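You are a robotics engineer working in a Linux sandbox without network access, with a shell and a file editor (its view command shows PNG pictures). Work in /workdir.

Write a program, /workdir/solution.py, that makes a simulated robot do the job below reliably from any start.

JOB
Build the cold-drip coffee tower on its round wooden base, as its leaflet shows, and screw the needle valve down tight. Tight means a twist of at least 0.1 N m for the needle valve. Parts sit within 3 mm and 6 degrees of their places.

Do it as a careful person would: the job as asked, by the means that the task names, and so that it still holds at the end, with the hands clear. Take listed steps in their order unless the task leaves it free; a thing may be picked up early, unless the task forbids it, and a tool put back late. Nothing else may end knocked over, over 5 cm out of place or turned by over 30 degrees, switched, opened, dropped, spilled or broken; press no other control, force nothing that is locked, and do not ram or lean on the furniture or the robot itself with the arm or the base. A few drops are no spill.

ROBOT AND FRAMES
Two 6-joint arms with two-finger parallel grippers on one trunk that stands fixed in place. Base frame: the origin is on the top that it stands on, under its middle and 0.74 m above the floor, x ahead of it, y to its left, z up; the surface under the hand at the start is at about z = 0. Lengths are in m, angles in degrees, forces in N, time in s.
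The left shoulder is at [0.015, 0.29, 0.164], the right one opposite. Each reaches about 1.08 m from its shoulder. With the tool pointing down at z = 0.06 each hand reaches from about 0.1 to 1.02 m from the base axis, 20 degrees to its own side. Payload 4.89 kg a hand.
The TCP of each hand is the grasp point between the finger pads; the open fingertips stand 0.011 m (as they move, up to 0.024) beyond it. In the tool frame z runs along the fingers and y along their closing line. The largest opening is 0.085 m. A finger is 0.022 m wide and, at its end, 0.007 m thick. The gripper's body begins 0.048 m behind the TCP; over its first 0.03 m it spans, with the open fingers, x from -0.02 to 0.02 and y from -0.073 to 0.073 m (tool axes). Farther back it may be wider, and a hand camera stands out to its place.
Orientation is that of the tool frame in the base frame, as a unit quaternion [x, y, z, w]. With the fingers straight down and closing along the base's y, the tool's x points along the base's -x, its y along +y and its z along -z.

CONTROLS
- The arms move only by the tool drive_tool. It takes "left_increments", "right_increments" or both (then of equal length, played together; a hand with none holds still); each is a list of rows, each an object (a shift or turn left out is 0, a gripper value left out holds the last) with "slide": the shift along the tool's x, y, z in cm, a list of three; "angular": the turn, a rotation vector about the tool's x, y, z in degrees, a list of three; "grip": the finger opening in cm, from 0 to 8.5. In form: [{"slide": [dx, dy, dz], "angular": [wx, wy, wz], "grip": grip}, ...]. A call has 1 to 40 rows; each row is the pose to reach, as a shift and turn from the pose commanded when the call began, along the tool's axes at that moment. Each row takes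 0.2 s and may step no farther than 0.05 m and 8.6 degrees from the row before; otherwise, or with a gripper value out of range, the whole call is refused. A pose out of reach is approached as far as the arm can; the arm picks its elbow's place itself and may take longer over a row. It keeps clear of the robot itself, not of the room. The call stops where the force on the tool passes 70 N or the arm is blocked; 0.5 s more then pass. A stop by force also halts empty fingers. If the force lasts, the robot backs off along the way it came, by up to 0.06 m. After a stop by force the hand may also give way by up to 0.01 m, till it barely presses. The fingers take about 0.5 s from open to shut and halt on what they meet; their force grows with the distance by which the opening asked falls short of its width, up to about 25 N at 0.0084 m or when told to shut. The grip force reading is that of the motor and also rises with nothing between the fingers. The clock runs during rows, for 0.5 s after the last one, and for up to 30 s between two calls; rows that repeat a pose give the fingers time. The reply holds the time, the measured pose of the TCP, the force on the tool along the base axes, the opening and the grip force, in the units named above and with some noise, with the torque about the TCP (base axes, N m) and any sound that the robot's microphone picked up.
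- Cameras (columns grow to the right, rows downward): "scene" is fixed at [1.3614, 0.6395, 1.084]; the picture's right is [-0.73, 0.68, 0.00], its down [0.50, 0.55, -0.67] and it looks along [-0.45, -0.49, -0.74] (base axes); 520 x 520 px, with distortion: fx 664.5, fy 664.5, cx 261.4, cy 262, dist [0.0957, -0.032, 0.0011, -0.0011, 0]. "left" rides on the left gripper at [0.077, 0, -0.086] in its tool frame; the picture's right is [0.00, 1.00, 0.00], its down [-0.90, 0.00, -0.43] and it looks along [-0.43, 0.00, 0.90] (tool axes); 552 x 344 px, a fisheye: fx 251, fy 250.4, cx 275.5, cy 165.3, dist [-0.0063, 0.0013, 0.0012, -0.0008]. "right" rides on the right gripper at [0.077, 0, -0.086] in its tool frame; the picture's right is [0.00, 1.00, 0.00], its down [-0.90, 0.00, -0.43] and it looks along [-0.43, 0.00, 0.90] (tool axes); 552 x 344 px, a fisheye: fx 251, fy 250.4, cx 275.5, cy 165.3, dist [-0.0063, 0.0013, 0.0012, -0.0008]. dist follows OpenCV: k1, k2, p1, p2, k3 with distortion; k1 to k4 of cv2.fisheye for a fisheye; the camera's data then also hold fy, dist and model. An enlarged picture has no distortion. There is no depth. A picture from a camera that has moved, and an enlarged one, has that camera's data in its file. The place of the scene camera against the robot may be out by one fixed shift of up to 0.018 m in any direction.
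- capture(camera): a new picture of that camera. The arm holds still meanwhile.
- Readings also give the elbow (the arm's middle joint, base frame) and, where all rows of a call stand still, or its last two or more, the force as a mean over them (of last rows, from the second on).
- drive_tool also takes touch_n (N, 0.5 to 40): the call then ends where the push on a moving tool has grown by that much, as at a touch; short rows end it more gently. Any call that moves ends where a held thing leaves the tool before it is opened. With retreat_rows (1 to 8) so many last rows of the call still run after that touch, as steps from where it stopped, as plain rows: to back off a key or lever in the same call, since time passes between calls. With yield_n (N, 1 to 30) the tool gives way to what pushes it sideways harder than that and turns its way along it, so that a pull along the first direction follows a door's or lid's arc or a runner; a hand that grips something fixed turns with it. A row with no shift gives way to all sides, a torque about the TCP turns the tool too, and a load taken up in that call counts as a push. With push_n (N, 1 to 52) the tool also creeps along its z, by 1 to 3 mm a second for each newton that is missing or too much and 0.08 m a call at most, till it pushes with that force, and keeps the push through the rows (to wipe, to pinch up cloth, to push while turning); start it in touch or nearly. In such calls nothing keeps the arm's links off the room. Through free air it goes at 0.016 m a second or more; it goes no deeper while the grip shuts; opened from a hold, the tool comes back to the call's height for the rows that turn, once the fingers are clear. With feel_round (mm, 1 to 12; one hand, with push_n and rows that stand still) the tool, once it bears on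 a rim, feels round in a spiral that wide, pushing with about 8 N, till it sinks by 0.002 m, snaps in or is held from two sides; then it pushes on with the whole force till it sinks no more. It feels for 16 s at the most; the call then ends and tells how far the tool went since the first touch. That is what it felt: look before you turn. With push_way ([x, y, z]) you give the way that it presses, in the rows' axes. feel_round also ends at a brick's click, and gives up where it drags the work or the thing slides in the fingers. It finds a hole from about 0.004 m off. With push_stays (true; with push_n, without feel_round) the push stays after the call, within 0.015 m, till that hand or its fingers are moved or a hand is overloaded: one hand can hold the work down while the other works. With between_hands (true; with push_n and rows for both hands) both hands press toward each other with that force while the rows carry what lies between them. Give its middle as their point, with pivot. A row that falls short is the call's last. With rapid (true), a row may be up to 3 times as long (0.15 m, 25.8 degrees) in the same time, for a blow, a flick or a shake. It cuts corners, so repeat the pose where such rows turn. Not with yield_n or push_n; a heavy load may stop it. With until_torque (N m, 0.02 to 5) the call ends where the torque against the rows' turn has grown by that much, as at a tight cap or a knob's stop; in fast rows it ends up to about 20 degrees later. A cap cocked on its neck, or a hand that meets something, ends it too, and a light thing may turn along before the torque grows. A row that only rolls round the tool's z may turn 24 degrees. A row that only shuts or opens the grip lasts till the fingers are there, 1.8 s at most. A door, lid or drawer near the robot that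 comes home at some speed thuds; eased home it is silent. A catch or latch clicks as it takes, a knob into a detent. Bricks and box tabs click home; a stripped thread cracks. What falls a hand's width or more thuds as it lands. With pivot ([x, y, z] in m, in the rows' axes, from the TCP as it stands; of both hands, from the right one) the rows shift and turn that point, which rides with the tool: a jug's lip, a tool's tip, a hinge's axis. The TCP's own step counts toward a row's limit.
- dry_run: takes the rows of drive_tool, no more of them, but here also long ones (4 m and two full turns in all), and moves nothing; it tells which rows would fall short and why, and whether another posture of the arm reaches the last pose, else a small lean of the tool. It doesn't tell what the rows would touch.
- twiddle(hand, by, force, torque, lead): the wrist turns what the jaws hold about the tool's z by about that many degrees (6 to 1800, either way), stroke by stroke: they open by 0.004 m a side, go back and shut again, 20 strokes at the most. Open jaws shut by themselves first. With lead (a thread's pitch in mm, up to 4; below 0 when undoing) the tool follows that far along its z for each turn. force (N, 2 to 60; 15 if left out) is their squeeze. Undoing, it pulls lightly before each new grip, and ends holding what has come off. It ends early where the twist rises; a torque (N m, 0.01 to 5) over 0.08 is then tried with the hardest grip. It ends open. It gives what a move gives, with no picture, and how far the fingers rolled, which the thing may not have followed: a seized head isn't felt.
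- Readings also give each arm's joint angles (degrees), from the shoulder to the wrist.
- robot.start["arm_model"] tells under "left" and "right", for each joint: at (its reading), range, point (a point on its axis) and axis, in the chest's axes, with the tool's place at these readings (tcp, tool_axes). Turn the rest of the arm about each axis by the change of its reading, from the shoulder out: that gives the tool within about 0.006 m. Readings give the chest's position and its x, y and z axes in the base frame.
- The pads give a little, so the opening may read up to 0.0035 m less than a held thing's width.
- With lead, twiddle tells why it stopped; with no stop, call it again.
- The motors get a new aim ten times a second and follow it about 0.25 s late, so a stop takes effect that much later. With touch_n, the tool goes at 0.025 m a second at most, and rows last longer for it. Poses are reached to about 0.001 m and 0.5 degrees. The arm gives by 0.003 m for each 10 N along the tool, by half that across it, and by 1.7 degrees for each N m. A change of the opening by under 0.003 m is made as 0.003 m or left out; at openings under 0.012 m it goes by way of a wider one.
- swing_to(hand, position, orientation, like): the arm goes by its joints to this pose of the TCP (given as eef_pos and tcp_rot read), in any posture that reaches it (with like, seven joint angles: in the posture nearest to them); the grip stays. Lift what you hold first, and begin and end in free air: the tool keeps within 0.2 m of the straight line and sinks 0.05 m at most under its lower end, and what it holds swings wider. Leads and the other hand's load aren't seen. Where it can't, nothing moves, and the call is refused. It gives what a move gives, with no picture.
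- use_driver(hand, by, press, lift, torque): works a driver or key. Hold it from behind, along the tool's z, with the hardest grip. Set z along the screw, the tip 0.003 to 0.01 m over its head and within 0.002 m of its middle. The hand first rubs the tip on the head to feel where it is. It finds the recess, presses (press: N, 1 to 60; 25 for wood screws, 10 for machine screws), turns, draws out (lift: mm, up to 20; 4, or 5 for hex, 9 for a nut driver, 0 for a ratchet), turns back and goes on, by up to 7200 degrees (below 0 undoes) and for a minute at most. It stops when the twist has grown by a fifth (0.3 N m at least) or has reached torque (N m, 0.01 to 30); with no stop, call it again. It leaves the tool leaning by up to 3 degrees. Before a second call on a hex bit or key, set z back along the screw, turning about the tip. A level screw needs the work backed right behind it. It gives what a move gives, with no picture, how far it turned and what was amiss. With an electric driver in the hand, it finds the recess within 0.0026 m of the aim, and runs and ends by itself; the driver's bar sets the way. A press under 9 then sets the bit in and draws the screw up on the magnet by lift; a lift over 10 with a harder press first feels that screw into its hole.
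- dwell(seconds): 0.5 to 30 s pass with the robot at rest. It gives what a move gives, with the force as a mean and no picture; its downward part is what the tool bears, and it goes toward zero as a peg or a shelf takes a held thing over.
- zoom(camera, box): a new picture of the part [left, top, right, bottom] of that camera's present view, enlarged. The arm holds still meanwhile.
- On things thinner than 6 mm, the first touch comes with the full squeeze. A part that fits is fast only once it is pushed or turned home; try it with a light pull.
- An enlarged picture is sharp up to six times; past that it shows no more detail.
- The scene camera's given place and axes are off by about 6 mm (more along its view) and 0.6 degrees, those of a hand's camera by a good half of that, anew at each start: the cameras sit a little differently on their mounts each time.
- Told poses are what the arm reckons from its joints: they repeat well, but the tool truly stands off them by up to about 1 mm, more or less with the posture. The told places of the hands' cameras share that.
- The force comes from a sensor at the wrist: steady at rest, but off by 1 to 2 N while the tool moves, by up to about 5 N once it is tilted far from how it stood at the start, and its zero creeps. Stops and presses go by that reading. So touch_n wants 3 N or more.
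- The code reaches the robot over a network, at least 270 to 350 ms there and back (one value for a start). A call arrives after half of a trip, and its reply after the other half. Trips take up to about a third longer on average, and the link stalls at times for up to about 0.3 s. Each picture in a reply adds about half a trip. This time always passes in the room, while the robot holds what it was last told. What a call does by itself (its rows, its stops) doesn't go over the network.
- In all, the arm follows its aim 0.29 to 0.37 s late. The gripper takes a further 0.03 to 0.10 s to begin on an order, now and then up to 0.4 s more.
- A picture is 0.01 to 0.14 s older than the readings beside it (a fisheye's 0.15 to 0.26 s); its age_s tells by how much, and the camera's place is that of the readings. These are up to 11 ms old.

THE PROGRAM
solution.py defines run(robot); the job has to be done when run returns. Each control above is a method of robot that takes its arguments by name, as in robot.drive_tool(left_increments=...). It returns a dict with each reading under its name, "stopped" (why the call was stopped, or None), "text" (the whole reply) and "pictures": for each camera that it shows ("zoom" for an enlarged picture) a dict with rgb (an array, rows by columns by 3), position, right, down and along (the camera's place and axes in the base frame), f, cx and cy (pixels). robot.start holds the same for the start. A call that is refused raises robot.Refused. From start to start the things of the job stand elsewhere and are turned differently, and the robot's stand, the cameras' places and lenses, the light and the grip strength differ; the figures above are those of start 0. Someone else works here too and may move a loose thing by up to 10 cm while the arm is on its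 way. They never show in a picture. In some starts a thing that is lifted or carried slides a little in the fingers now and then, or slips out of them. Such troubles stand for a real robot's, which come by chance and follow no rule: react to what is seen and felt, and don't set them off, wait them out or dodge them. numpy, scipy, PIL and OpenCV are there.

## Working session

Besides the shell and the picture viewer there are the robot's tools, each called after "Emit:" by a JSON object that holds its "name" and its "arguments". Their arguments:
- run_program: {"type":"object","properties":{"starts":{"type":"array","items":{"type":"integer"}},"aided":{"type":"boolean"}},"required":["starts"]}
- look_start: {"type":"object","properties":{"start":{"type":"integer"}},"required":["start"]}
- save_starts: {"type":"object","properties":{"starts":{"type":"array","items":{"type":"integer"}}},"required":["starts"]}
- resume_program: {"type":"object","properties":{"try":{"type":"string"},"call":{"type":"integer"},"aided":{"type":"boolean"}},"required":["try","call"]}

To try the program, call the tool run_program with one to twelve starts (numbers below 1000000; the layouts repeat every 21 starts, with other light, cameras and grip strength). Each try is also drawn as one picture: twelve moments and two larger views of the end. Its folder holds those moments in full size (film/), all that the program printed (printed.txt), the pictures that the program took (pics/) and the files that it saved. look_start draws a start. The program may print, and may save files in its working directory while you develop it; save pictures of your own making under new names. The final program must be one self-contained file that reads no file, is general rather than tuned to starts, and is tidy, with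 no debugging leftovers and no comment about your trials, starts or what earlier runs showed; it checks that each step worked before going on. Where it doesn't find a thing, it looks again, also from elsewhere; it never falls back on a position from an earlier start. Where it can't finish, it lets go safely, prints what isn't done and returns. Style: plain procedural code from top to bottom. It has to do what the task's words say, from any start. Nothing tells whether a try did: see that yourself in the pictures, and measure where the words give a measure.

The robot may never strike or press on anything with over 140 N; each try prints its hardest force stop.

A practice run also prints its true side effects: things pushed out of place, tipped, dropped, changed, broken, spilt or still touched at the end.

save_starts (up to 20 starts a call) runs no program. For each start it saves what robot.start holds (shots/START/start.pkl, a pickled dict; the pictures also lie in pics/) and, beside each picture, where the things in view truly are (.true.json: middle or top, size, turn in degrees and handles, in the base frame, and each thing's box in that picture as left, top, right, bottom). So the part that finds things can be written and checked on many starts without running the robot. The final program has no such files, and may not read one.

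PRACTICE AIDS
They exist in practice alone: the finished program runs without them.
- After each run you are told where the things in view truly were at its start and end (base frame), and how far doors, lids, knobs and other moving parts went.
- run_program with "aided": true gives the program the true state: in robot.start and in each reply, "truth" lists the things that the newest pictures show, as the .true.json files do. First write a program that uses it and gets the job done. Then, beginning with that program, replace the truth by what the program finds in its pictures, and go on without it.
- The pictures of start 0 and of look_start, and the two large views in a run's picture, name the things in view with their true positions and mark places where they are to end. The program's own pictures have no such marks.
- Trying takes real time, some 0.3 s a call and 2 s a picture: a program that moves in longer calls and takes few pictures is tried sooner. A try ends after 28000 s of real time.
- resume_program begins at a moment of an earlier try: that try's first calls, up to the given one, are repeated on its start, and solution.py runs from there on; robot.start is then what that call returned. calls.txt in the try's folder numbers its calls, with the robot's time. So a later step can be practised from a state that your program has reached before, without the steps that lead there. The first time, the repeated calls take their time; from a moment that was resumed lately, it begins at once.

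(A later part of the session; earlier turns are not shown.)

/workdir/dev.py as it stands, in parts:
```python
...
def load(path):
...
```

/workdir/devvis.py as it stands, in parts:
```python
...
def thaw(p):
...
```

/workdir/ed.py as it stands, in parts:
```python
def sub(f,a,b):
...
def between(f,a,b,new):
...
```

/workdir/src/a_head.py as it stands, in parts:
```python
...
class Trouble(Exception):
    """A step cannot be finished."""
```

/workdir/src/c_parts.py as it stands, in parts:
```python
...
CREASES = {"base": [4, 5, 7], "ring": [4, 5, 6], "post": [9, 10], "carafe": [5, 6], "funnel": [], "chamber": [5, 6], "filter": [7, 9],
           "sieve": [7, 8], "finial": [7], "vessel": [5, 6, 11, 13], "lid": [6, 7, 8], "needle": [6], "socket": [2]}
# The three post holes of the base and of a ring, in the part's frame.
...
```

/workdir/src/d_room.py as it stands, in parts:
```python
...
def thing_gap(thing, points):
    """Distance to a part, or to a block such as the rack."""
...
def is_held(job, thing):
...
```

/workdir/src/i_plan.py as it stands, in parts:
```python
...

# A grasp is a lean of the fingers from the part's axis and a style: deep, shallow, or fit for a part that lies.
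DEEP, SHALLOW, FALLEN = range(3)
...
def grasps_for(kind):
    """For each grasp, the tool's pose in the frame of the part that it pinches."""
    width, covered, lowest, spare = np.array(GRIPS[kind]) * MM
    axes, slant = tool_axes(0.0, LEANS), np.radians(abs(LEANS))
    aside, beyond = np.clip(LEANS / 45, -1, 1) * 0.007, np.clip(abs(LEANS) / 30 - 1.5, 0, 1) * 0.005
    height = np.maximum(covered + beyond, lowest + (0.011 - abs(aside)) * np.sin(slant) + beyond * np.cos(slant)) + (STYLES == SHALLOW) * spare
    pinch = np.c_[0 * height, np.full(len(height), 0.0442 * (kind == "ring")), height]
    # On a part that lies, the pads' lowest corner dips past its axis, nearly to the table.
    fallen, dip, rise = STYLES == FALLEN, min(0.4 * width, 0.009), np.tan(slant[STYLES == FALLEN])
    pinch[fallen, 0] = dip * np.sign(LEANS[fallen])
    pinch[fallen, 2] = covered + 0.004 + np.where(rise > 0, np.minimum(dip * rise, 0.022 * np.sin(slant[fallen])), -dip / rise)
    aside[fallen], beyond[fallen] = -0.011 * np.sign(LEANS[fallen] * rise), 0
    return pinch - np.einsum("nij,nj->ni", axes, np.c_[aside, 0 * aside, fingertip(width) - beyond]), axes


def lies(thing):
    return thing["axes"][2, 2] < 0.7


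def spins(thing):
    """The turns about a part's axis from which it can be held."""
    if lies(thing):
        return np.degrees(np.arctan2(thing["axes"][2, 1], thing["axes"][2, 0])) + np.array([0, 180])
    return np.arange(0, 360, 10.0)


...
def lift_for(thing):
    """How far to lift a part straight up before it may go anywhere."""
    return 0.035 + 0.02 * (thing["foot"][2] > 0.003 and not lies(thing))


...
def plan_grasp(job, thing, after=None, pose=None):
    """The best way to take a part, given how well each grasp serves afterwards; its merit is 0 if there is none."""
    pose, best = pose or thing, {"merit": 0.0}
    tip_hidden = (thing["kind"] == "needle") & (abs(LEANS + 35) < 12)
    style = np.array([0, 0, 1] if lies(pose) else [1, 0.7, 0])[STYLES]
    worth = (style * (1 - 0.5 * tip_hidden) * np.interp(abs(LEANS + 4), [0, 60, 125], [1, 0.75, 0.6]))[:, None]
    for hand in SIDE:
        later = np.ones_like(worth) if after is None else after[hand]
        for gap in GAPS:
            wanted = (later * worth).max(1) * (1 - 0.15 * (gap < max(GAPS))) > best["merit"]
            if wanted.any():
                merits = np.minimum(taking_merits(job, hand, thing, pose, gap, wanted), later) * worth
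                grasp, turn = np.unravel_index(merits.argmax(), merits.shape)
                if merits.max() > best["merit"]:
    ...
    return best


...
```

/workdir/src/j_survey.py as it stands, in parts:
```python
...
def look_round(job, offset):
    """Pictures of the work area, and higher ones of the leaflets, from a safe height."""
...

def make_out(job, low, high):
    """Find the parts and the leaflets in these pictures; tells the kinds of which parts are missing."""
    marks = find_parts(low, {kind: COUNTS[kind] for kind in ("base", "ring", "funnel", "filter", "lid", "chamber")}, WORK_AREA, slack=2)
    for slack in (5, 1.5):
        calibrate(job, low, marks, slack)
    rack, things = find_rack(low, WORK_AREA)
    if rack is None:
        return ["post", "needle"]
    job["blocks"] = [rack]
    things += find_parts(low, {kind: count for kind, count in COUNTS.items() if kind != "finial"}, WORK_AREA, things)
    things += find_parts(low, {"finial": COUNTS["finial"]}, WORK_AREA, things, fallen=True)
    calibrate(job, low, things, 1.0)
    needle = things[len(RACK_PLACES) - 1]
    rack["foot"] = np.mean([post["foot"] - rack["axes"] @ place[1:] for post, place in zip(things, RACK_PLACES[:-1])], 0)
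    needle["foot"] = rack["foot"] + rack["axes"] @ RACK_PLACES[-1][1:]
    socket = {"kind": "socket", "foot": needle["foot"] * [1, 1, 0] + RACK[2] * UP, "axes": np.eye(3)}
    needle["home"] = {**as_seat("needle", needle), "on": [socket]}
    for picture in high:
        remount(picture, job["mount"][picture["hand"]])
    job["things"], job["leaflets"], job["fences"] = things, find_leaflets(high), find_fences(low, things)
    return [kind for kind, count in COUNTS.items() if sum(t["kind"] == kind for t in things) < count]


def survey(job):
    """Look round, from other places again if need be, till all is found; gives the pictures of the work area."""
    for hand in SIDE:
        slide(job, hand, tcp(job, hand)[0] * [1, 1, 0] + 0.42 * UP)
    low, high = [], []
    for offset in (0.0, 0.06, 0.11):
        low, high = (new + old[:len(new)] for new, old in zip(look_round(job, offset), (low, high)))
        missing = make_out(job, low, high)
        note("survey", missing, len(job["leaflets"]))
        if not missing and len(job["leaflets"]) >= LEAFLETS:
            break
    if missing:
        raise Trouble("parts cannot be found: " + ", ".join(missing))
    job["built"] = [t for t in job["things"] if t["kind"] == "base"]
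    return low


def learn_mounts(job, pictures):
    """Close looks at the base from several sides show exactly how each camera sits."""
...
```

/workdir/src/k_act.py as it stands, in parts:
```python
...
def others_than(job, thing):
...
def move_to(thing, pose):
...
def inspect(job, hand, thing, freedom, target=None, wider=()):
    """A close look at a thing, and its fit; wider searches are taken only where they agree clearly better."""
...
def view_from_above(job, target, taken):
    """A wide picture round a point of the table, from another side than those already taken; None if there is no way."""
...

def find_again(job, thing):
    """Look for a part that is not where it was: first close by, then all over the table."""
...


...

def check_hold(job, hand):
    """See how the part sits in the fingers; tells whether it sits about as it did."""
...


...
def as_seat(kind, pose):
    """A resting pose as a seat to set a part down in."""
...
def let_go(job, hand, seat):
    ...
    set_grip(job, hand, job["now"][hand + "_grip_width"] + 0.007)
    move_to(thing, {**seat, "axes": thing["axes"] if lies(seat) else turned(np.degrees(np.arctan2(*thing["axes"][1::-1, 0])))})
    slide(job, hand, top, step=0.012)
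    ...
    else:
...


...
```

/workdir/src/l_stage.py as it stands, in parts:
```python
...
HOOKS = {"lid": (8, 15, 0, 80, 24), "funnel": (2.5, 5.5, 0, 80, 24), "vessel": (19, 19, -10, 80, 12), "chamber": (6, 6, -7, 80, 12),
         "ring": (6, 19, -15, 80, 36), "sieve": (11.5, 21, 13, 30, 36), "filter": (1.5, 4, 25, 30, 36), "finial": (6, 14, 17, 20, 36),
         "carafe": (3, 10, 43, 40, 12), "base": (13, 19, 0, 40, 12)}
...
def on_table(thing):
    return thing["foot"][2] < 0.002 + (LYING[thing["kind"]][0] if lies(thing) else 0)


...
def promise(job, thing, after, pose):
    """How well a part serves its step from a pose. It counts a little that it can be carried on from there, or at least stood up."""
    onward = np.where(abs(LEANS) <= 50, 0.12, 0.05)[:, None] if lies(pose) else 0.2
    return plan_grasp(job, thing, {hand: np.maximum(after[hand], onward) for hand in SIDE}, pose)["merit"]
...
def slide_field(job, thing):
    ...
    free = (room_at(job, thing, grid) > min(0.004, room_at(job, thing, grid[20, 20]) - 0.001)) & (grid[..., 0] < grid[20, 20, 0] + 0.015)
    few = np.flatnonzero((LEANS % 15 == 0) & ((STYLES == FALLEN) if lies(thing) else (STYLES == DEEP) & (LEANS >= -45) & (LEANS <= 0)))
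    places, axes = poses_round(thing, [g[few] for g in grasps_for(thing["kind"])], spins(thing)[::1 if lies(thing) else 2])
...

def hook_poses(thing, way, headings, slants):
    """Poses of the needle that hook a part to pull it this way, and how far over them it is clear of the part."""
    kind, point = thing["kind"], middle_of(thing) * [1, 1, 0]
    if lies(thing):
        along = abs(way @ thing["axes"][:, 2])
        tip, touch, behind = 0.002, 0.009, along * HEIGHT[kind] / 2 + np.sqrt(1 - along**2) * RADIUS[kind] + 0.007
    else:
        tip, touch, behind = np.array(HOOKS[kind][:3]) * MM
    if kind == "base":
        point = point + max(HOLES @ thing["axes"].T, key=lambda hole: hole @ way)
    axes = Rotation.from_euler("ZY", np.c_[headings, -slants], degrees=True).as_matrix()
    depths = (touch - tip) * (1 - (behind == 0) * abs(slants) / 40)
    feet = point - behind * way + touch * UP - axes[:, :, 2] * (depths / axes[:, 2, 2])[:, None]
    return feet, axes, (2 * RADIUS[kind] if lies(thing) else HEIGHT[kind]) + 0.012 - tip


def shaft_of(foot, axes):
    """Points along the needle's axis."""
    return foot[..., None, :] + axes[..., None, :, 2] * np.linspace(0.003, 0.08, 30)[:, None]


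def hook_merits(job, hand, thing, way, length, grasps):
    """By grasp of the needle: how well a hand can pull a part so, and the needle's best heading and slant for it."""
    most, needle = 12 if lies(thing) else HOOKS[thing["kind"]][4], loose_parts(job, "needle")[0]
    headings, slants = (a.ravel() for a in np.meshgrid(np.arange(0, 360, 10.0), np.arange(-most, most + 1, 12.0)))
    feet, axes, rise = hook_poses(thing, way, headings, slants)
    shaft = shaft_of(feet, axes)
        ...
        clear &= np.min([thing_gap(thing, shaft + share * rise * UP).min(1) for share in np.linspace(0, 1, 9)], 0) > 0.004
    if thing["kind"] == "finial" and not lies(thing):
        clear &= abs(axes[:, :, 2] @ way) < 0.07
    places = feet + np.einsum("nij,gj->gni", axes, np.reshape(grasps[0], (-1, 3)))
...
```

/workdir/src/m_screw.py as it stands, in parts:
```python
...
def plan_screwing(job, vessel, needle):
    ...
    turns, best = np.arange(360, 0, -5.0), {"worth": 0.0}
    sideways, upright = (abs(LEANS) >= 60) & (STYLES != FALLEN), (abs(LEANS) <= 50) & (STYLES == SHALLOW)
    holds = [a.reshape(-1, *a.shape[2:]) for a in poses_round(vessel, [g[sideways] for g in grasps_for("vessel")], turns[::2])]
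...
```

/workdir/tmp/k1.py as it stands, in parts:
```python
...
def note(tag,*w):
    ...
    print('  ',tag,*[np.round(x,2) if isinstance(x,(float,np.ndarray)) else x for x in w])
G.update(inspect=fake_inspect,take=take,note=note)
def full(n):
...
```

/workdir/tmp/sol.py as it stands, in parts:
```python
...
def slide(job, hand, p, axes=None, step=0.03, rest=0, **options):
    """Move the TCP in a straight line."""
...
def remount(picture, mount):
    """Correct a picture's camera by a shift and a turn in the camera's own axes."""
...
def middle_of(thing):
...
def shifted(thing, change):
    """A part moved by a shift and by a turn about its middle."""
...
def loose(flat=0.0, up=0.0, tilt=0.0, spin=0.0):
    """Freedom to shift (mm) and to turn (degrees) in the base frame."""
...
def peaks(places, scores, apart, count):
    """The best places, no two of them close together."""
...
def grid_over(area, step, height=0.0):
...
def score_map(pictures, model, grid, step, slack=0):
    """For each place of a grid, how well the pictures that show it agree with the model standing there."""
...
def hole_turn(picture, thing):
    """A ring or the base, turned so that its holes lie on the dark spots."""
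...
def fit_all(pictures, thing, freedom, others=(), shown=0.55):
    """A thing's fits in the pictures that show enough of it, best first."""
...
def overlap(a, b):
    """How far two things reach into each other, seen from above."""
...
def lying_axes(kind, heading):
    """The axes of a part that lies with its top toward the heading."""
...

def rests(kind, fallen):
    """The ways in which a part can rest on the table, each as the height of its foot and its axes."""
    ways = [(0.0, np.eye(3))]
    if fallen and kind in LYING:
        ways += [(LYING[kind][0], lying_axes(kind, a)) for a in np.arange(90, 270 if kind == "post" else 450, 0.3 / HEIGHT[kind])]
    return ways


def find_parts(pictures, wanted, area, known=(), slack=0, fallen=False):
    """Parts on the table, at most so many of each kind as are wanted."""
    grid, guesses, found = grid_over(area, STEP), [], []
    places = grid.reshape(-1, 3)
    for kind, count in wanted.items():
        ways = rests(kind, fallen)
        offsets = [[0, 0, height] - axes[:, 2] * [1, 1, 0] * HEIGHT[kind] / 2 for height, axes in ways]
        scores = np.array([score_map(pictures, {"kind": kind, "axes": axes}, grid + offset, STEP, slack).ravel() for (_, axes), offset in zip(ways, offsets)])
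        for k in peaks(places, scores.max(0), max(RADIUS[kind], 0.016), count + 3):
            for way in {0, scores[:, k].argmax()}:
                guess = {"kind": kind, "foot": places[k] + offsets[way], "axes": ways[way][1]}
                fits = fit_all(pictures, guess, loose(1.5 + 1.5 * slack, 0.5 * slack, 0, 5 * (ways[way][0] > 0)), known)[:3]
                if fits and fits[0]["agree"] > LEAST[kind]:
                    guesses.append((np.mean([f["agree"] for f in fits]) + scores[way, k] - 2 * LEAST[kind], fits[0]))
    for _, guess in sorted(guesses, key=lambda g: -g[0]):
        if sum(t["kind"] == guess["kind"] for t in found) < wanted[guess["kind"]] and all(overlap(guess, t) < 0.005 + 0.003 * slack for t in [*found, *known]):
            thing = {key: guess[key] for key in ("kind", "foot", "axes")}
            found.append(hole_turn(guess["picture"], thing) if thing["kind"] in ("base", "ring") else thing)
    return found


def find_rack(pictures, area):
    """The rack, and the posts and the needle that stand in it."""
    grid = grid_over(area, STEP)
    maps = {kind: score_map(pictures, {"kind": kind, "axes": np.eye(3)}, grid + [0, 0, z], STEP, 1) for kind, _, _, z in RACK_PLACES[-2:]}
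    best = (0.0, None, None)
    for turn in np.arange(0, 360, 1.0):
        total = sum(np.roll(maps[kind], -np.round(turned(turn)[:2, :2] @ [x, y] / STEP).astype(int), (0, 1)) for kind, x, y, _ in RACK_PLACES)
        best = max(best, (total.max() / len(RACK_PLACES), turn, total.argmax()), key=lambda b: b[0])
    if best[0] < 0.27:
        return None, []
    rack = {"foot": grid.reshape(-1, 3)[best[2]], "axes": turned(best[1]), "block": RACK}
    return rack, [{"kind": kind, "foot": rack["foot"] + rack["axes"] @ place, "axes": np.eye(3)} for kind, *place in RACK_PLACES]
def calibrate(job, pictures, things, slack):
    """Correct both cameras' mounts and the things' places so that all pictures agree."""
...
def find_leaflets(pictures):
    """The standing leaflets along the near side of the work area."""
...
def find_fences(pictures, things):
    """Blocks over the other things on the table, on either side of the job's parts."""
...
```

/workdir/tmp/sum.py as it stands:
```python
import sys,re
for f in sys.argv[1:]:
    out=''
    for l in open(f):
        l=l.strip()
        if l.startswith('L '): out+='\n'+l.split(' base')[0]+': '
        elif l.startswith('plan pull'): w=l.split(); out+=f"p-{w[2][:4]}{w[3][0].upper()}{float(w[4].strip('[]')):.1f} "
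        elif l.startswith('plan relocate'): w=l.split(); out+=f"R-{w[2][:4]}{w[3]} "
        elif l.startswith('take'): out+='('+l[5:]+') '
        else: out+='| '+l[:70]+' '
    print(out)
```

```bash
cd /workdir && cat ed.py && cat > tmp/e1.py <<'EOF'
from ed import *
sub('c_parts','"finial": [7], "vessel"','"finial": [1, 4, 7], "vessel"')
between('h_find','def rests(kind, fallen):','def find_rack(','''def rests(kind, fallen):
    """The ways in which a part can rest on the table, each as the height of its foot and its axes."""
    ways = [(0.0, np.eye(3))]
    if fallen and kind == "finial":
        ways.append((HEIGHT[kind], np.diag([1.0, -1.0, -1.0])))
    if fallen and kind in LYING:
        ways += [(LYING[kind][0], lying_axes(kind, a)) for a in np.arange(90, 270 if kind == "post" else 450, 0.3 / HEIGHT[kind])]
    return ways


def lies(thing):
    """Whether a part lies on its side."""
    return abs(thing["axes"][2, 2]) < 0.7


def is_fallen(thing):
    """Whether a part lies on its side or stands on its head."""
    return thing["axes"][2, 2] < 0.7


def least_for(thing):
    """The least share of a part's edges that must agree with a picture from afar; the flanks of one that lies merge with its shadow."""
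    return LEAST[thing["kind"]] * (0.78 if lies(thing) else 1)


def find_parts(pictures, wanted, area, known=(), slack=0, fallen=False, strictness=1.0):
    """Parts on the table, at most so many of each kind as are wanted."""
    grid, guesses, found = grid_over(area, STEP), [], []
    places = grid.reshape(-1, 3)
    for kind, count in wanted.items():
        models = [{"kind": kind, "foot": [0, 0, height] - axes[:, 2] * [1, 1, 0] * HEIGHT[kind] / 2, "axes": axes} for height, axes in rests(kind, fallen)]
        scores = np.array([score_map(pictures, model, grid + model["foot"], STEP, slack).ravel() for model in models])
        for k in peaks(places, scores.max(0), max(RADIUS[kind], 0.016), count + 3):
            for way in {scores[:, k].argmax(), *np.flatnonzero([not lies(model) for model in models])}:
                guess = {**models[way], "foot": places[k] + models[way]["foot"]}
                fits = fit_all(pictures, guess, loose(1.5 + 1.5 * slack, 0.5 * slack, 0, 5 * lies(guess)), known)[:3]
                if fits and fits[0]["agree"] > strictness * least_for(guess):
                    guesses.append((np.mean([f["agree"] for f in fits]) + scores[way, k] - 2 * LEAST[kind], fits[0]))
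    for _, guess in sorted(guesses, key=lambda g: -g[0]):
        if sum(t["kind"] == guess["kind"] for t in found) < wanted[guess["kind"]] and all(overlap(guess, t) < 0.005 + 0.003 * slack for t in [*found, *known]):
            thing = {key: guess[key] for key in ("kind", "foot", "axes")}
            found.append(hole_turn(guess["picture"], thing) if thing["kind"] in ("base", "ring") else thing)
    return found


''')
between('i_plan','# A grasp is a lean','GAPS = ','''# A grasp is a lean of the fingers from the part's axis and a style: deep, shallow, or fit for a part that lies or stands on its head.
DEEP, SHALLOW, LAID, UPENDED = range(4)
LEANS, STYLES = np.array([(lean, style) for style, (least, most) in enumerate([(0, 80), (0, 80), (40, 120), (130, 145)])
                          for lean in range(-most, most + 1, 5) if abs(lean) >= least]).T
''')
between('i_plan','    # On a part that lies, the pads','    return pinch - ','''    # On a fallen part, the pads' lowest corner dips past its axis, nearly to the table.
    fallen, dip, rise = STYLES >= LAID, min(0.4 * width, 0.009), np.tan(slant[STYLES >= LAID])
    pinch[fallen, 0] = dip * np.sign(LEANS[fallen])
    pinch[fallen, 2] = covered + 0.004 + np.where(rise > 0, np.minimum(dip * rise, 0.022 * np.sin(slant[fallen])), -dip / rise)
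    pinch[STYLES == UPENDED, 2] = HEIGHT[kind] - 0.002 - 0.022 * np.sin(slant[STYLES == UPENDED])
    aside[fallen], beyond[fallen] = -0.011 * np.sign(LEANS[fallen] * rise), 0
''')
sub('i_plan','''def lies(thing):
    return thing["axes"][2, 2] < 0.7


''','')
sub('i_plan','> 0.003 and not lies(thing))','> 0.003 and not is_fallen(thing))')
sub('i_plan','np.array([0, 0, 1] if lies(pose) else [1, 0.7, 0])[STYLES]','np.array([0, 0, 1, 0] if lies(pose) else [0, 0, 0, 1] if is_fallen(pose) else [1, 0.7, 0, 0])[STYLES]')
sub('m_screw','(STYLES != FALLEN)','(STYLES < LAID)')
sub('l_stage','''    return thing["foot"][2] < 0.002 + (LYING[thing["kind"]][0] if lies(thing) else 0)''',
 '''    return thing["foot"][2] < 0.002 + (LYING[thing["kind"]][0] if lies(thing) else is_fallen(thing) * HEIGHT[thing["kind"]])''')
sub('l_stage','''    if lies(thing):
        ways +=''','''    if is_fallen(thing):
        ways +=''')
sub('l_stage','[:, None] if lies(pose) else 0.2','[:, None] if is_fallen(pose) else 0.2')
sub('l_stage','((STYLES == FALLEN) if lies(thing) else','((STYLES == (LAID if lies(thing) else UPENDED)) if is_fallen(thing) else')
between('l_stage','def hook_poses(','def shaft_of(','''def hook_poses(thing, way, headings, slants):
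    """Poses of the needle that hook a part to pull it this way, and how far over them it is clear of the part."""
    kind, point = thing["kind"], middle_of(thing) * [1, 1, 0]
    if is_fallen(thing):
        along = abs(way @ thing["axes"][:, 2])
        tip, touch, behind = 0.002, 0.009 if lies(thing) else 0.002, along * HEIGHT[kind] / 2 + np.sqrt(1 - along**2) * RADIUS[kind] + 0.007
    else:
        tip, touch, behind = np.array(HOOKS[kind][:3]) * MM
    if kind == "base":
        point = point + max(HOLES @ thing["axes"].T, key=lambda hole: hole @ way)
    axes = Rotation.from_euler("ZY", np.c_[headings, -slants], degrees=True).as_matrix()
    touch = np.where((kind == "finial") & (abs(slants) > 12), tip, touch)
    depths = (touch - tip) * (1 - (behind == 0) * abs(slants) / 40)
    feet = point - behind * way + np.outer(touch, UP) - axes[:, :, 2] * (depths / axes[:, 2, 2])[:, None]
    return feet, axes, (2 * RADIUS[kind] if lies(thing) else HEIGHT[kind]) + 0.012 - tip


def is_steady(finial, way, shafts, axes):
    """Which hooks leave a finial standing: those that lie along its head, and those that reach under it to the peg."""
    gaps = np.array([thing_gap(finial, shafts + k * MM * way) for k in range(12)])
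    contacts = gaps[(gaps.min(2) < 0.003).argmax(0), np.arange(len(shafts))]
    under = np.where(shafts[..., 2] > 0.008, contacts, 1).min(1) > 0.0032
    return np.where(axes[:, 2, 2] > 0.97, abs(axes[:, :, 2] @ way) < 0.07, under)


''')
sub('l_stage','''    if thing["kind"] == "finial" and not lies(thing):
        clear &= abs(axes[:, :, 2] @ way) < 0.07''','''    if thing["kind"] == "finial" and not is_fallen(thing):
        clear &= is_steady(thing, way, shaft, axes)''')
sub('l_stage','"finial": (6, 14, 17, 20, 36)','"finial": (3, 12, 17, 20, 48)')
sub('l_stage','np.linspace(0.003, 0.08, 30)','np.linspace(0.002, 0.08, 40)')
sub('k_act','thing["axes"] if lies(seat) else','thing["axes"] if is_fallen(seat) else')
between('k_act','def find_again(','def check_hold(','''def best_rest(job, thing, pictures, area, strictness):
    """The pose in this area, or else a pose that the part has had, in which it agrees best with the pictures; None if none agrees."""
    known = [t for t in others_than(job, thing) if "kind" in t and not (is_held(job, t) and len(pictures) > 1)]
    poses = [thing, thing.get("home"), thing.get("seat"), *find_parts(pictures, {thing["kind"]: 1}, area, known, 0, True, strictness)]
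    options = [fit_all(pictures, {**thing, "foot": pose["foot"], "axes": pose["axes"]}, loose(2, 0, 0, 2 * ("holes" in thing) + 3 * lies(pose)), known, 0.25)
               for pose in poses if pose]
    options = [fits[:3] for fits in options if fits and fits[0]["agree"] > strictness * least_for(fits[0])]
    return max(options, key=lambda fits: np.mean([f["agree"] for f in fits]), default=[None])[0]


def find_again(job, thing):
    """Look for a part that is not where it was: first close by, then all over the table."""
    thing["lost"], last, pictures = True, middle_of(thing) * [1, 1, 0], []
    low, high = sorted(fence["foot"][1] - np.sign(fence["foot"][1]) * fence["block"][1] / 2 for fence in job["fences"])
    all_over = [np.array([x, y, 0]) for y in np.arange(low + 0.1, high, 0.19) for x in (0.74, 0.94)]
    for targets, area, strictness in (([last] * 2, last[:2] + [[-0.13], [0.13]], 1.1), ([last] * 2, last[:2] + [[-0.16], [0.16]], 1.05),
                                      (all_over, WORK_AREA, 1.0), (all_over, WORK_AREA, 0.85)):
        for target in targets:
            picture = view_from_above(job, target, [p for p in pictures if p["target"] is target])
            pictures += [{**picture, "target": target}] if picture else []
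        found = best_rest(job, thing, pictures, area, strictness)
        note("search", thing["kind"], len(pictures), found and found["foot"] * 1000, found and found["axes"][:, 2], found and found["agree"])
        if found:
            move_to(thing, found)
            thing["lost"] = False
            return
    raise Trouble(f"the {thing['kind']} cannot be found")


def sight(job, hand, thing):
    """Take a close look at a resting part and correct its place; tells whether it was about there, or had to be looked for."""
    freedom = loose(2, 1, 0, 3 * lies(thing) + 1.5 * ("holes" in thing))
    if thing["kind"] == "needle" and not lies(thing):
        freedom = np.vstack([loose(0.7, 0.5), np.radians(1.5) * np.array([[0, -0.037, 0, 1, 0, 0], [0.037, 0, 0, 0, 1, 0]])])
    seen = inspect(job, hand, thing, freedom, wider=[2.5])
    note("look", thing, seen)
    if thing["kind"] == "finial" and seen["agree"] < 0.7:
        other = best_rest(job, thing, [seen["picture"]], middle_of(thing)[:2] + [[-0.04], [0.04]], 1.3)
        if other and other["agree"] > seen["agree"] + 0.06 and (not seen["there"] or other["axes"][:, 2] @ thing["axes"][:, 2] < 0.9):
            note("other", thing, other)
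            move_to(thing, other)
            return False
    if not seen["there"]:
        find_again(job, thing)
        return False
    seen["foot"][2] = thing["foot"][2]
    moved = np.linalg.norm(seen["foot"] - thing["foot"])
    move_to(thing, seen)
    return moved < 0.006


''')
EOF
./py tmp/e1.py; grep -n FALLEN src/*.py tmp/k1.py
cat > tmp/f5.py <<'EOF'
from devvis import *
import glob
ims=[]
for f in sys.argv[1:]:
    d=pickle.load(open(f,'rb'))
    if d['prior']['kind']!='finial' or d['tag'] not in('look',): continue
    p=thaw(d['picture']); t=d['prior']; t0=time.time()
    job=dict(things=[o for o in d['others'] if 'kind' in o]+[t],blocks=[o for o in d['others'] if 'block' in o],held={})
    s=fit(p,d['fit'],loose(2,1,0,3*lies(t)),d['others'])
    o=best_rest(job,t,[p],middle_of(t)[:2]+[[-0.04],[0.04]],1.0)
    print(f[5:],f"{s['agree']:.2f} az {t['axes'][2,2]:.0f} ->",o and f"{o['agree']:.2f} az {o['axes'][2,2]:.0f} {(middle_of(o)*1000).round(1)}",round(time.time()-t0,1))
EOF
./py tmp/f5.py runs/035_start8/fit0*.pkl runs/035_start8/fit1[012]*.pkl runs/035_start8/fit13[01].pkl runs/035_start1/fit*.pkl
```

```text
def sub(f,a,b):
    f='/workdir/src/'+f+'.py'; s=open(f).read(); assert s.count(a)==1,(f,s.count(a),a); open(f,'w').write(s.replace(a,b))
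def between(f,a,b,new):
    f='/workdir/src/'+f+'.py'; s=open(f).read(); i=s.index(a); j=s.index(b,i) if b else len(s); open(f,'w').write(s[:i]+new+s[j:])
035_start8/fit009.pkl 0.72 az 1 -> 0.71 az 1 [1004.6 -108.3   13.5] 1.3
035_start8/fit010.pkl 0.70 az 1 -> 0.70 az 1 [1003.7 -129.9   13.5] 1.3
035_start8/fit012.pkl 0.71 az 1 -> 0.71 az 1 [1003.6 -130.    13.5] 1.3
035_start8/fit013.pkl 0.14 az 1 -> 0.54 az 0 [1010.7 -164.     9. ] 1.3
035_start8/fit020.pkl 0.49 az 1 -> 0.48 az 1 [1003.5 -157.4   13.5] 1.2
035_start8/fit022.pkl 0.49 az 1 -> 0.49 az 1 [1003.3 -157.9   13.5] 1.1
035_start8/fit023.pkl 0.62 az 1 -> 0.74 az -1 [ 998.2 -176.8   13.5] 1.2
035_start8/fit025.pkl 0.42 az 1 -> 0.73 az -1 [1000.7 -177.1   13.5] 1.1
035_start8/fit027.pkl 0.42 az 1 -> 0.74 az -1 [1000.5 -176.9   13.5] 1.2
035_start8/fit029.pkl 0.42 az 1 -> 0.74 az -1 [1000.8 -177.1   13.5] 1.1
035_start8/fit035.pkl 0.60 az 1 -> 0.73 az -1 [ 997.5 -177.7   13.5] 1.0
035_start8/fit036.pkl 0.60 az 1 -> 0.60 az 1 [ 980.9 -169.1   13.5] 0.8
035_start8/fit038.pkl 0.62 az 1 -> 0.73 az -1 [ 980.7 -168.9   13.5] 1.0
035_start8/fit039.pkl 0.64 az 1 -> 0.63 az 1 [ 963.  -159.6   13.5] 0.8
035_start8/fit041.pkl 0.49 az 1 -> 0.49 az 1 [ 963.3 -158.5   13.5] 0.9
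035_start8/fit042.pkl 0.62 az 1 -> 0.62 az 1 [ 942.4 -166.5   13.5] 0.7
035_start8/fit044.pkl 0.52 az 1 -> 0.52 az 1 [ 944.7 -166.1   13.5] 0.9
035_start8/fit045.pkl 0.50 az 1 -> 0.51 az 1 [ 937.3 -165.8   13.5] 0.8
035_start8/fit113.pkl 0.80 az 1 -> 0.77 az 1 [ 800.4 -155.6   13.5] 1.3
035_start8/fit116.pkl 0.76 az 1 -> 0.76 az 1 [704.8 -38.   36. ] 1.2
035_start8/fit120.pkl 0.79 az 1 -> 0.76 az 1 [ 870.7 -157.7   13.5] 1.1
035_start8/fit124.pkl 0.59 az 1 -> 0.57 az 1 [ 939.9 -166.6   13.5] 1.2
035_start8/fit128.pkl 0.59 az 1 -> 0.70 az -1 [ 769.8 -359.6   13.5] 1.1
035_start8/fit129.pkl 0.07 az 1 -> None 0.8
035_start8/fit130.pkl 0.40 az 1 -> 0.58 az 0 [ 754.4 -391.5    9. ] 1.1
035_start8/fit131.pkl 0.41 az 1 -> 0.58 az 0 [ 754.6 -391.7    9. ] 1.1
035_start1/fit003.pkl 0.65 az 0 -> 0.54 az 0 [835.8 -27.3   9. ] 1.0
035_start1/fit004.pkl 0.65 az 0 -> 0.54 az 0 [840.7 -46.9   9. ] 1.2
035_start1/fit006.pkl 0.59 az 0 -> 0.56 az 0 [840.5 -46.7   9. ] 0.9
035_start1/fit007.pkl 0.61 az 0 -> 0.53 az 0 [844.8 -69.8   9. ] 1.2
035_start1/fit009.pkl 0.68 az 0 -> 0.52 az 0 [845.3 -69.6   9. ] 1.0
035_start1/fit010.pkl 0.66 az 0 -> 0.55 az 0 [848.1 -89.6   9. ] 1.1
035_start1/fit012.pkl 0.71 az 0 -> 0.54 az 0 [848.  -89.4   9. ] 0.9
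035_start1/fit013.pkl 0.65 az 0 -> 0.54 az 0 [ 852.1 -111.1    9. ] 1.2
035_start1/fit015.pkl 0.70 az 0 -> 0.59 az 0 [ 851.9 -110.8    9. ] 0.9
035_start1/fit016.pkl 0.65 az 0 -> None 1.1
035_start1/fit020.pkl 0.80 az 1 -> 0.80 az 1 [934.1  65.2  13.5] 1.1
035_start1/fit125.pkl 0.75 az 1 -> 0.75 az 1 [739.7 269.7  13.5] 1.2
035_start1/fit129.pkl 0.78 az 1 -> 0.78 az 1 [ 893.3 -126.9   13.5] 1.1
035_start1/fit132.pkl 0.74 az 1 -> 0.74 az 1 [770.4  -8.5  36. ] 1.0
035_start1/fit136.pkl 0.71 az 0 -> 0.67 az 0 [ 857.7 -141.1    9. ] 1.4
035_start1/fit139.pkl 0.62 az 0 -> 0.62 az 0 [ 815.6 -238.     9.1] 1.4
```

```bash
cd /workdir && cat > tmp/e2.py <<'EOF'
from ed import *
sub('h_find','scores[way, k] - 2 * LEAST[kind]','scores[way, k] - 2 * least_for(guess)')
between('k_act','def best_rest(','def check_hold(','''def best_rest(job, thing, pictures, area, strictness):
    """The pose in this area, or else a pose that the part has had, in which it agrees best with the pictures; None if none agrees."""
    known = [t for t in others_than(job, thing) if "kind" in t and not is_held(job, t)]
    poses = [thing, thing.get("home"), thing.get("seat"), *find_parts(pictures, {thing["kind"]: 1}, area, known, 0, True, strictness)]
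    options = [fit_all(pictures, {**thing, "foot": pose["foot"], "axes": pose["axes"]}, loose(2, 0, 0, 2 * ("holes" in thing) + 3 * lies(pose)), known, 0.25)
               for pose in poses if pose]
    options = [fits[:3] for fits in options if fits and fits[0]["agree"] > strictness * least_for(fits[0])]
    return max(options, key=lambda fits: np.mean([f["agree"] for f in fits]) - least_for(fits[0]), default=[None])[0]


def find_again(job, thing, at_hand=()):
    """Look for a part that is not where it was: first close by, then all over the table."""
    thing["lost"], last, pictures = True, middle_of(thing) * [1, 1, 0], [{**picture, "target": None} for picture in at_hand]
    low, high = sorted(fence["foot"][1] - np.sign(fence["foot"][1]) * fence["block"][1] / 2 for fence in job["fences"])
    all_over = [np.array([x, y, 0]) for y in np.arange(low + 0.1, high, 0.19) for x in (0.74, 0.94)]
    for targets, area, strictness in (([last] * 2, last[:2] + [[-0.13], [0.13]], 1.1), ([last] * 2, last[:2] + [[-0.16], [0.16]], 1.05),
                                      (all_over, WORK_AREA, 1.0), (all_over, WORK_AREA, 0.85)):
        for target in targets:
            picture = view_from_above(job, target, [p for p in pictures if p["target"] is target])
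            pictures += [{**picture, "target": target}] if picture else []
        found = best_rest(job, thing, pictures, area, strictness)
        note("search", thing["kind"], len(pictures), found and found["foot"] * 1000, found and found["axes"][:, 2], found and found["agree"])
        if found:
            move_to(thing, found)
            thing["lost"] = False
            return
    raise Trouble(f"the {thing['kind']} cannot be found")


def sight(job, hand, thing):
    """Take a close look at a resting part and correct its place; tells whether it was about there, or had to be looked for."""
    freedom = loose(2, 1, 0, 3 * lies(thing) + 1.5 * ("holes" in thing))
    if thing["kind"] == "needle" and not lies(thing):
        freedom = np.vstack([loose(0.7, 0.5), np.radians(1.5) * np.array([[0, -0.037, 0, 1, 0, 0], [0.037, 0, 0, 0, 1, 0]])])
    seen = inspect(job, hand, thing, freedom, wider=[2.5])
    note("look", thing, seen)
    if thing["kind"] == "finial" and not lies(thing) and seen["agree"] < 0.7:
        over = shifted(thing, np.r_[(seen["foot"] - thing["foot"]) * [1, 1, 0], np.pi, 0, 0])
        for _ in range(2):
            over = fit(seen["picture"], over, loose(3), others_than(job, thing))
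        if over["agree"] > max(seen["agree"] + 0.05, 0.6):
            note("over", over["agree"])
            move_to(thing, over)
            return False
    if not seen["there"]:
        find_again(job, thing, [seen["picture"]])
        return False
    seen["foot"][2] = thing["foot"][2]
    moved = np.linalg.norm(seen["foot"] - thing["foot"])
    move_to(thing, seen)
    return moved < 0.006


''')
EOF
./py tmp/e2.py
cat > tmp/f5.py <<'EOF'
from devvis import *
import glob
ims=[]
for f in sys.argv[1:]:
    d=pickle.load(open(f,'rb'))
    if d['prior']['kind']!='finial' or d['tag'] not in('look',) or lies(d['prior']): continue
    p=thaw(d['picture']); t=d['prior']; t0=time.time()
    s=fit(p,d['fit'],loose(2,1,0,3*lies(t)),d['others'])
    over = shifted(t, np.r_[(s["foot"] - t["foot"]) * [1, 1, 0], np.pi, 0, 0])
    for _ in range(2): over = fit(p, over, loose(3), d['others'])
    print(f[9:-4],f"{s['agree']:.2f}->{over['agree']:.2f}",end=' | ')
EOF
./py tmp/f5.py runs/035_start8/fit0*.pkl runs/035_start8/fit1[012]*.pkl runs/035_start8/fit13[01].pkl runs/035_start1/fit*.pkl runs/035_start15/fit*.pkl runs/034_start16/fit*.pkl; echo; ./py tmp/s19.py | tail -4
```

```text
start8/fit009 0.72->0.26 | start8/fit010 0.70->0.27 | start8/fit012 0.71->0.27 | start8/fit013 0.14->0.29 | start8/fit020 0.49->0.42 | start8/fit022 0.49->0.42 | start8/fit023 0.62->0.74 | start8/fit025 0.42->0.73 | start8/fit027 0.42->0.74 | start8/fit029 0.42->0.74 | start8/fit035 0.60->0.73 | start8/fit036 0.60->0.69 | start8/fit038 0.62->0.73 | start8/fit039 0.64->0.71 | start8/fit041 0.49->0.58 | start8/fit042 0.62->0.67 | start8/fit044 0.52->0.61 | start8/fit045 0.50->0.67 | start8/fit113 0.80->0.47 | start8/fit116 0.76->0.44 | start8/fit120 0.79->0.43 | start8/fit124 0.59->0.69 | start8/fit128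 0.59->0.70 | start8/fit129 0.07->0.06 | start8/fit130 0.40->0.25 | start8/fit131 0.41->0.26 | start1/fit020 0.80->0.47 | start1/fit125 0.75->0.46 | start1/fit129 0.78->0.44 | start1/fit132 0.74->0.43 | start15/fit003 0.78->0.48 | start15/fit004 0.78->0.44 | start15/fit006 0.76->0.45 | start15/fit007 0.77->0.45 | start15/fit009 0.77->0.47 | start15/fit010 0.78->0.45 | start15/fit012 0.79->0.45 | start15/fit013 0.76->0.43 | start15/fit017 0.74->0.49 | start15/fit111 0.79->0.47 | start15/fit115 0.76->0.45 | start15/fit119 0.71->0.43 | start16/fit003 0.76->0.46 | start16/fit004 0.72->0.43 | start16/fit006 0.73->0.41 | start16/fit007 0.76->0.50 | start16/fit009 0.73->0.42 | start16/fit010 0.73->0.42 | start16/fit013 0.76->0.41 | start16/fit018 0.78->0.48 | start16/fit019 0.40->0.29 | start16/fit021 0.33->0.28 | start16/fit023 0.40->0.29 | start16/fit024 0.01->0.01 | 
sieve [1015.1 -133.4   11. ] [0. 0. 1.]
finial [ 886.6 -231.7   13.5] [0. 0. 1.]
finial [751.7  48.9  13.5] [0. 0. 1.]
finial [ 793.2 -244.9    9. ] [-0.37  0.93  0.  ]
```

```bash
cd /workdir && cat > tmp/e3.py <<'EOF'
from ed import *
sub('k_act',''' and not lies(thing) and seen["agree"] < 0.7:''',''' and not lies(thing):''')
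sub('k_act','''max(seen["agree"] + 0.05, 0.6)''','''max(seen["agree"] + 0.15 * is_fallen(thing), 0.55)''')
between('j_survey','def make_out(','def learn_mounts(','''def make_out(job, low, high):
    """Find the parts and the leaflets in these pictures; tells which parts are missing."""
    marks = find_parts(low, {kind: COUNTS[kind] for kind in ("base", "ring", "funnel", "filter", "lid", "chamber")}, WORK_AREA, slack=2)
    for slack in (5, 1.5):
        calibrate(job, low, marks, slack)
    rack, things = find_rack(low, WORK_AREA)
    if rack is None:
        return ["rack"]
    job["blocks"] = [rack]
    things += find_parts(low, {kind: count for kind, count in COUNTS.items() if kind != "finial"}, WORK_AREA, things)
    things += find_parts(low, {"finial": COUNTS["finial"]}, WORK_AREA, things, fallen=True)
    calibrate(job, low, things, 1.0)
    needle = things[len(RACK_PLACES) - 1]
    rack["foot"] = np.mean([post["foot"] - rack["axes"] @ place[1:] for post, place in zip(things, RACK_PLACES[:-1])], 0)
    needle["foot"] = rack["foot"] + rack["axes"] @ RACK_PLACES[-1][1:]
    socket = {"kind": "socket", "foot": needle["foot"] * [1, 1, 0] + RACK[2] * UP, "axes": np.eye(3)}
    needle["home"] = {**as_seat("needle", needle), "on": [socket]}
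    for picture in high:
        remount(picture, job["mount"][picture["hand"]])
    job["things"], job["leaflets"], job["fences"] = things, find_leaflets(high), find_fences(low, things)
    return [kind for kind, count in COUNTS.items() for _ in range(count - sum(t["kind"] == kind for t in things))]


def survey(job):
    """Look round, from other places and from nearer if need be, till all is found; gives the pictures of the work area."""
    for hand in SIDE:
        slide(job, hand, tcp(job, hand)[0] * [1, 1, 0] + 0.42 * UP)
    low, high = [], []
    for offset in (0.0, 0.06, 0.11):
        low, high = (new + old[:len(new)] for new, old in zip(look_round(job, offset), (low, high)))
        missing = make_out(job, low, high)
        note("survey", missing, len(job["leaflets"]))
        if not missing and len(job["leaflets"]) >= LEAFLETS:
            break
    if "rack" in missing:
        raise Trouble("the rack of posts cannot be found")
    for kind in missing:
        thing = {"kind": kind, "foot": job["blocks"][0]["foot"].copy(), "axes": np.eye(3), **({"holes": True} if kind in ("base", "ring") else {})}
        find_again(job, thing)
        job["things"].append(thing)
    job["built"] = [t for t in job["things"] if t["kind"] == "base"]
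    return low


''')
EOF
./py tmp/e3.py; (./py tmp/k1.py 8 1 19 > tmp/k_a.txt 2>&1 &  ./py tmp/k1.py 15 16 18 > tmp/k_b.txt 2>&1; wait); ./py tmp/sum.py tmp/k_a.txt tmp/k_b.txt; grep -h 'pull finial' tmp/k_a.txt tmp/k_b.txt | cut -c14- | tr '\n' ';'
```

```text
L 8: R-lid0.64 R-vess0.82 (needle right m=0.04 lean 35) p-finiR0.1 | Traceback (most recent call last): | File "/workdir/src/l_stage.py", line 213, in pull | if not (check_hold(job, hand) and sight(job, hand, thing)): | ~~~~~^^^^^^^^^^^^^^^^^^ | File "/workdir/src/k_act.py", line 88, in sight | over = fit(seen["picture"], over, loose(3), others_than(job, thing)) | File "/workdir/src/f_sight.py", line 155, in fit | near = max(1.2, 0.0004 * picture["f"] / np.linalg.norm(picture["eye"]  | ~~~~~~~^^^^^ | KeyError: 'f' | built 0 calls 38 t 79 cpu 9 
L 1: p-finiL1.0 p-finiL1.0 p-finiL0.9 p-finiL0.9 p-finiL0.9 p-finiL0.9 p-finiL0.7 R-fini0.9 | Traceback (most recent call last): | File "/workdir/src/k_act.py", line 169, in take | if not sight(job, hand, thing): | ~~~~~^^^^^^^^^^^^^^^^^^ | File "/workdir/src/k_act.py", line 88, in sight | over = fit(seen["picture"], over, loose(3), others_than(job, thing)) | File "/workdir/src/f_sight.py", line 155, in fit | near = max(1.2, 0.0004 * picture["f"] / np.linalg.norm(picture["eye"]  | ~~~~~~~^^^^^ | KeyError: 'f' | built 0 calls 79 t 114 cpu 5 
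L 19: R-fini0.88 | Traceback (most recent call last): | File "/workdir/src/k_act.py", line 169, in take | if not sight(job, hand, thing): | ~~~~~^^^^^^^^^^^^^^^^^^ | File "/workdir/src/k_act.py", line 88, in sight | over = fit(seen["picture"], over, loose(3), others_than(job, thing)) | File "/workdir/src/f_sight.py", line 155, in fit | near = max(1.2, 0.0004 * picture["f"] / np.linalg.norm(picture["eye"]  | ~~~~~~~^^^^^ | KeyError: 'f' | built 0 calls 2 t 6 cpu 1 

L 15: p-finiL1.0 | Traceback (most recent call last): | File "/workdir/src/l_stage.py", line 213, in pull | if not (check_hold(job, hand) and sight(job, hand, thing)): | ~~~~~^^^^^^^^^^^^^^^^^^ | File "/workdir/src/k_act.py", line 88, in sight | over = fit(seen["picture"], over, loose(3), others_than(job, thing)) | File "/workdir/src/f_sight.py", line 155, in fit | near = max(1.2, 0.0004 * picture["f"] / np.linalg.norm(picture["eye"]  | ~~~~~~~^^^^^ | KeyError: 'f' | built 0 calls 9 t 16 cpu 6 
L 16: p-finiL1.0 | Traceback (most recent call last): | File "/workdir/src/l_stage.py", line 213, in pull | if not (check_hold(job, hand) and sight(job, hand, thing)): | ~~~~~^^^^^^^^^^^^^^^^^^ | File "/workdir/src/k_act.py", line 88, in sight | over = fit(seen["picture"], over, loose(3), others_than(job, thing)) | File "/workdir/src/f_sight.py", line 155, in fit | near = max(1.2, 0.0004 * picture["f"] / np.linalg.norm(picture["eye"]  | ~~~~~~~^^^^^ | KeyError: 'f' | built 0 calls 9 t 21 cpu 7 
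L 18: R-fini0.88 | Traceback (most recent call last): | File "/workdir/src/k_act.py", line 169, in take | if not sight(job, hand, thing): | ~~~~~^^^^^^^^^^^^^^^^^^ | File "/workdir/src/k_act.py", line 88, in sight | over = fit(seen["picture"], over, loose(3), others_than(job, thing)) | File "/workdir/src/f_sight.py", line 155, in fit | near = max(1.2, 0.0004 * picture["f"] / np.linalg.norm(picture["eye"]  | ~~~~~~~^^^^^ | KeyError: 'f' | built 0 calls 2 t 6 cpu 2 
finial right [0.07] [30.] [0.] [ -5.18 -19.32];finial left [1.] [100.] [0.] [  5.18 -19.32];finial left [1.] [130.] [0.] [  5.18 -19.32];finial left [0.94] [90.] [-12.] [ -0. -20.];finial left [0.94] [100.] [-12.] [ -0. -20.];finial left [0.94] [100.] [-12.] [-10.   -17.32];finial left [0.89] [100.] [-12.] [ -0. -20.];finial left [0.72] [100.] [-12.] [-2.5  -4.33];finial left [1.] [120.] [0.] [ -0. -20.];finial left [1.] [180.] [0.] [ 0. 20.];
```

```bash
cd /workdir && sed -i 's/^G.update(inspect=fake_inspect,/G.update(fit=lambda p,t,*a:{**t,"agree":0},inspect=fake_inspect,/' tmp/k1.py && cat tmp/d2.py | head -30; (./py tmp/k1.py 8 1 19 > tmp/k_a.txt 2>&1 &  ./py tmp/k1.py 15 16 18 > tmp/k_b.txt 2>&1; wait); ./py tmp/sum.py tmp/k_a.txt tmp/k_b.txt; grep -h 'pull finial' tmp/k_a.txt | head -12 | cut -c14- | tr '\n' ';'
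```

```text
from draw import *
ims=[]
for n in map(int,sys.argv[1:]):
    job=full(n); draw(job,'tmp/d0.png'); im=cv2.imread('tmp/d0.png'); cv2.putText(im,f'L{n}',(10,60),0,1.2,(0,0,255),2); ims.append(im[:,:,::-1])
    print(n,[(t['foot'].round(3).tolist(),t['axes'][:,2].round(2).tolist()) for t in of(job,'finial') if lies(t)])
mont(ims,4,s=0.7)
Still running in the background as job /tmp/bash_jobs.1000/fce24ffcba58 (pid 26175).
```

```bash
cd /workdir && ./py tmp/sum.py tmp/k_a.txt tmp/k_b.txt | cut -c1-900; grep -h 'pull finial' tmp/k_a.txt | head -12 | cut -c14- | tr '\n' ';'; ./py tmp/d2.py 8
```

```text
L 8: R-lid0.64 R-vess0.82 (needle right m=0.04 lean 35) p-finiR0.1 p-finiR0.2 p-finiR0.5 p-finiR0.6 p-finiR0.6 | staged 12 s R-fini0.88 R-fini0.78 | screw 6.0 | built 19 calls 451 t 810 cpu 36 
L 1: p-finiL1.0 p-finiL1.0 p-finiL0.9 p-finiL0.9 p-finiL0.9 p-finiL0.9 p-finiL0.7 R-fini0.9 p-sievR0.4 p-sievR0.1 p-sievR0.6 p-sievR0.4 R-siev0.93 p-vessL0.6 R-vess0.87 | staged 15 s R-fini0.92 R-fini0.39 R-lid0.65 | screw 5.3 | built 19 calls 570 t 1009 cpu 48 
L 19: R-fini0.88 R-lid0.2 (lid right m=0.23 lean -10) R-fini0.2 p-filtL0.9 p-filtL0.9 R-filt0.77 p-funnL0.9 p-funnL1.0 p-sievR0.4 p-sievR0.8 p-sievR0.8 p-sievR0.9 p-sievR0.9 p-sievR0.9 | staged 174 s 

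L 15: p-finiL1.0 p-finiL0.9 p-finiL0.9 p-finiL0.8 R-fini0.75 (finial left m=0.25 lean -25) (needle left m=0.21 lean 25) p-vessL0.3 p-vessL0.7 R-vess0.95 p-filtL0.6 p-filtL0.8 | staged 19 s R-lid0.46 | screw 7.9 | built 19 calls 488 t 854 cpu 46 
L 16: p-finiL1.0 p-finiL1.0 p-finiL1.0 R-fini0.94 p-finiR0.9 p-finiR0.9 p-finiR1.0 p-finiR1.0 R-vess0.95 p-lidR0.9 | staged 20 s R-siev0.87 R-fini0.84 R-lid0.39 | screw 5.4 | built 19 calls 522 t 925 cpu 46 
L 18: R-fini0.88 R-fini0.68 (finial left m=0.23 lean 5) p-sievR0.9 p-sievR0.9 p-sievR1.0 p-lidL0.5 p-lidL0.9 R-lid0.62 (needle left m=0.25 lean -15) p-funnL0.3 p-funnL0.9 p-funnL1.0 p-funnL1.0 | staged 17 s R-siev0.8 | screw 5.4 | built 19 calls 514 t 883 cpu 36 
finial right [0.07] [30.] [0.] [ -5.18 -19.32];finial right [0.23] [30.] [0.] [-10.   -17.32];finial right [0.5] [30.] [0.] [-17.32 -10.  ];finial right [0.59] [20.] [0.] [-17.32 -10.  ];finial right [0.59] [20.] [0.] [-9.66 -2.59];finial left [1.] [100.] [0.] [  5.18 -19.32];finial left [1.] [130.] [0.] [  5.18 -19.32];finial left [0.94] [90.] [-12.] [ -0. -20.];finial left [0.94] [100.] [-12.] [ -0. -20.];finial left [0.94] [100.] [-12.] [-10.   -17.32];finial left [0.89] [100.] [-12.] [ -0. -20.];finial left [0.72] [100.] [-12.] [-2.5  -4.33];8 []
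```

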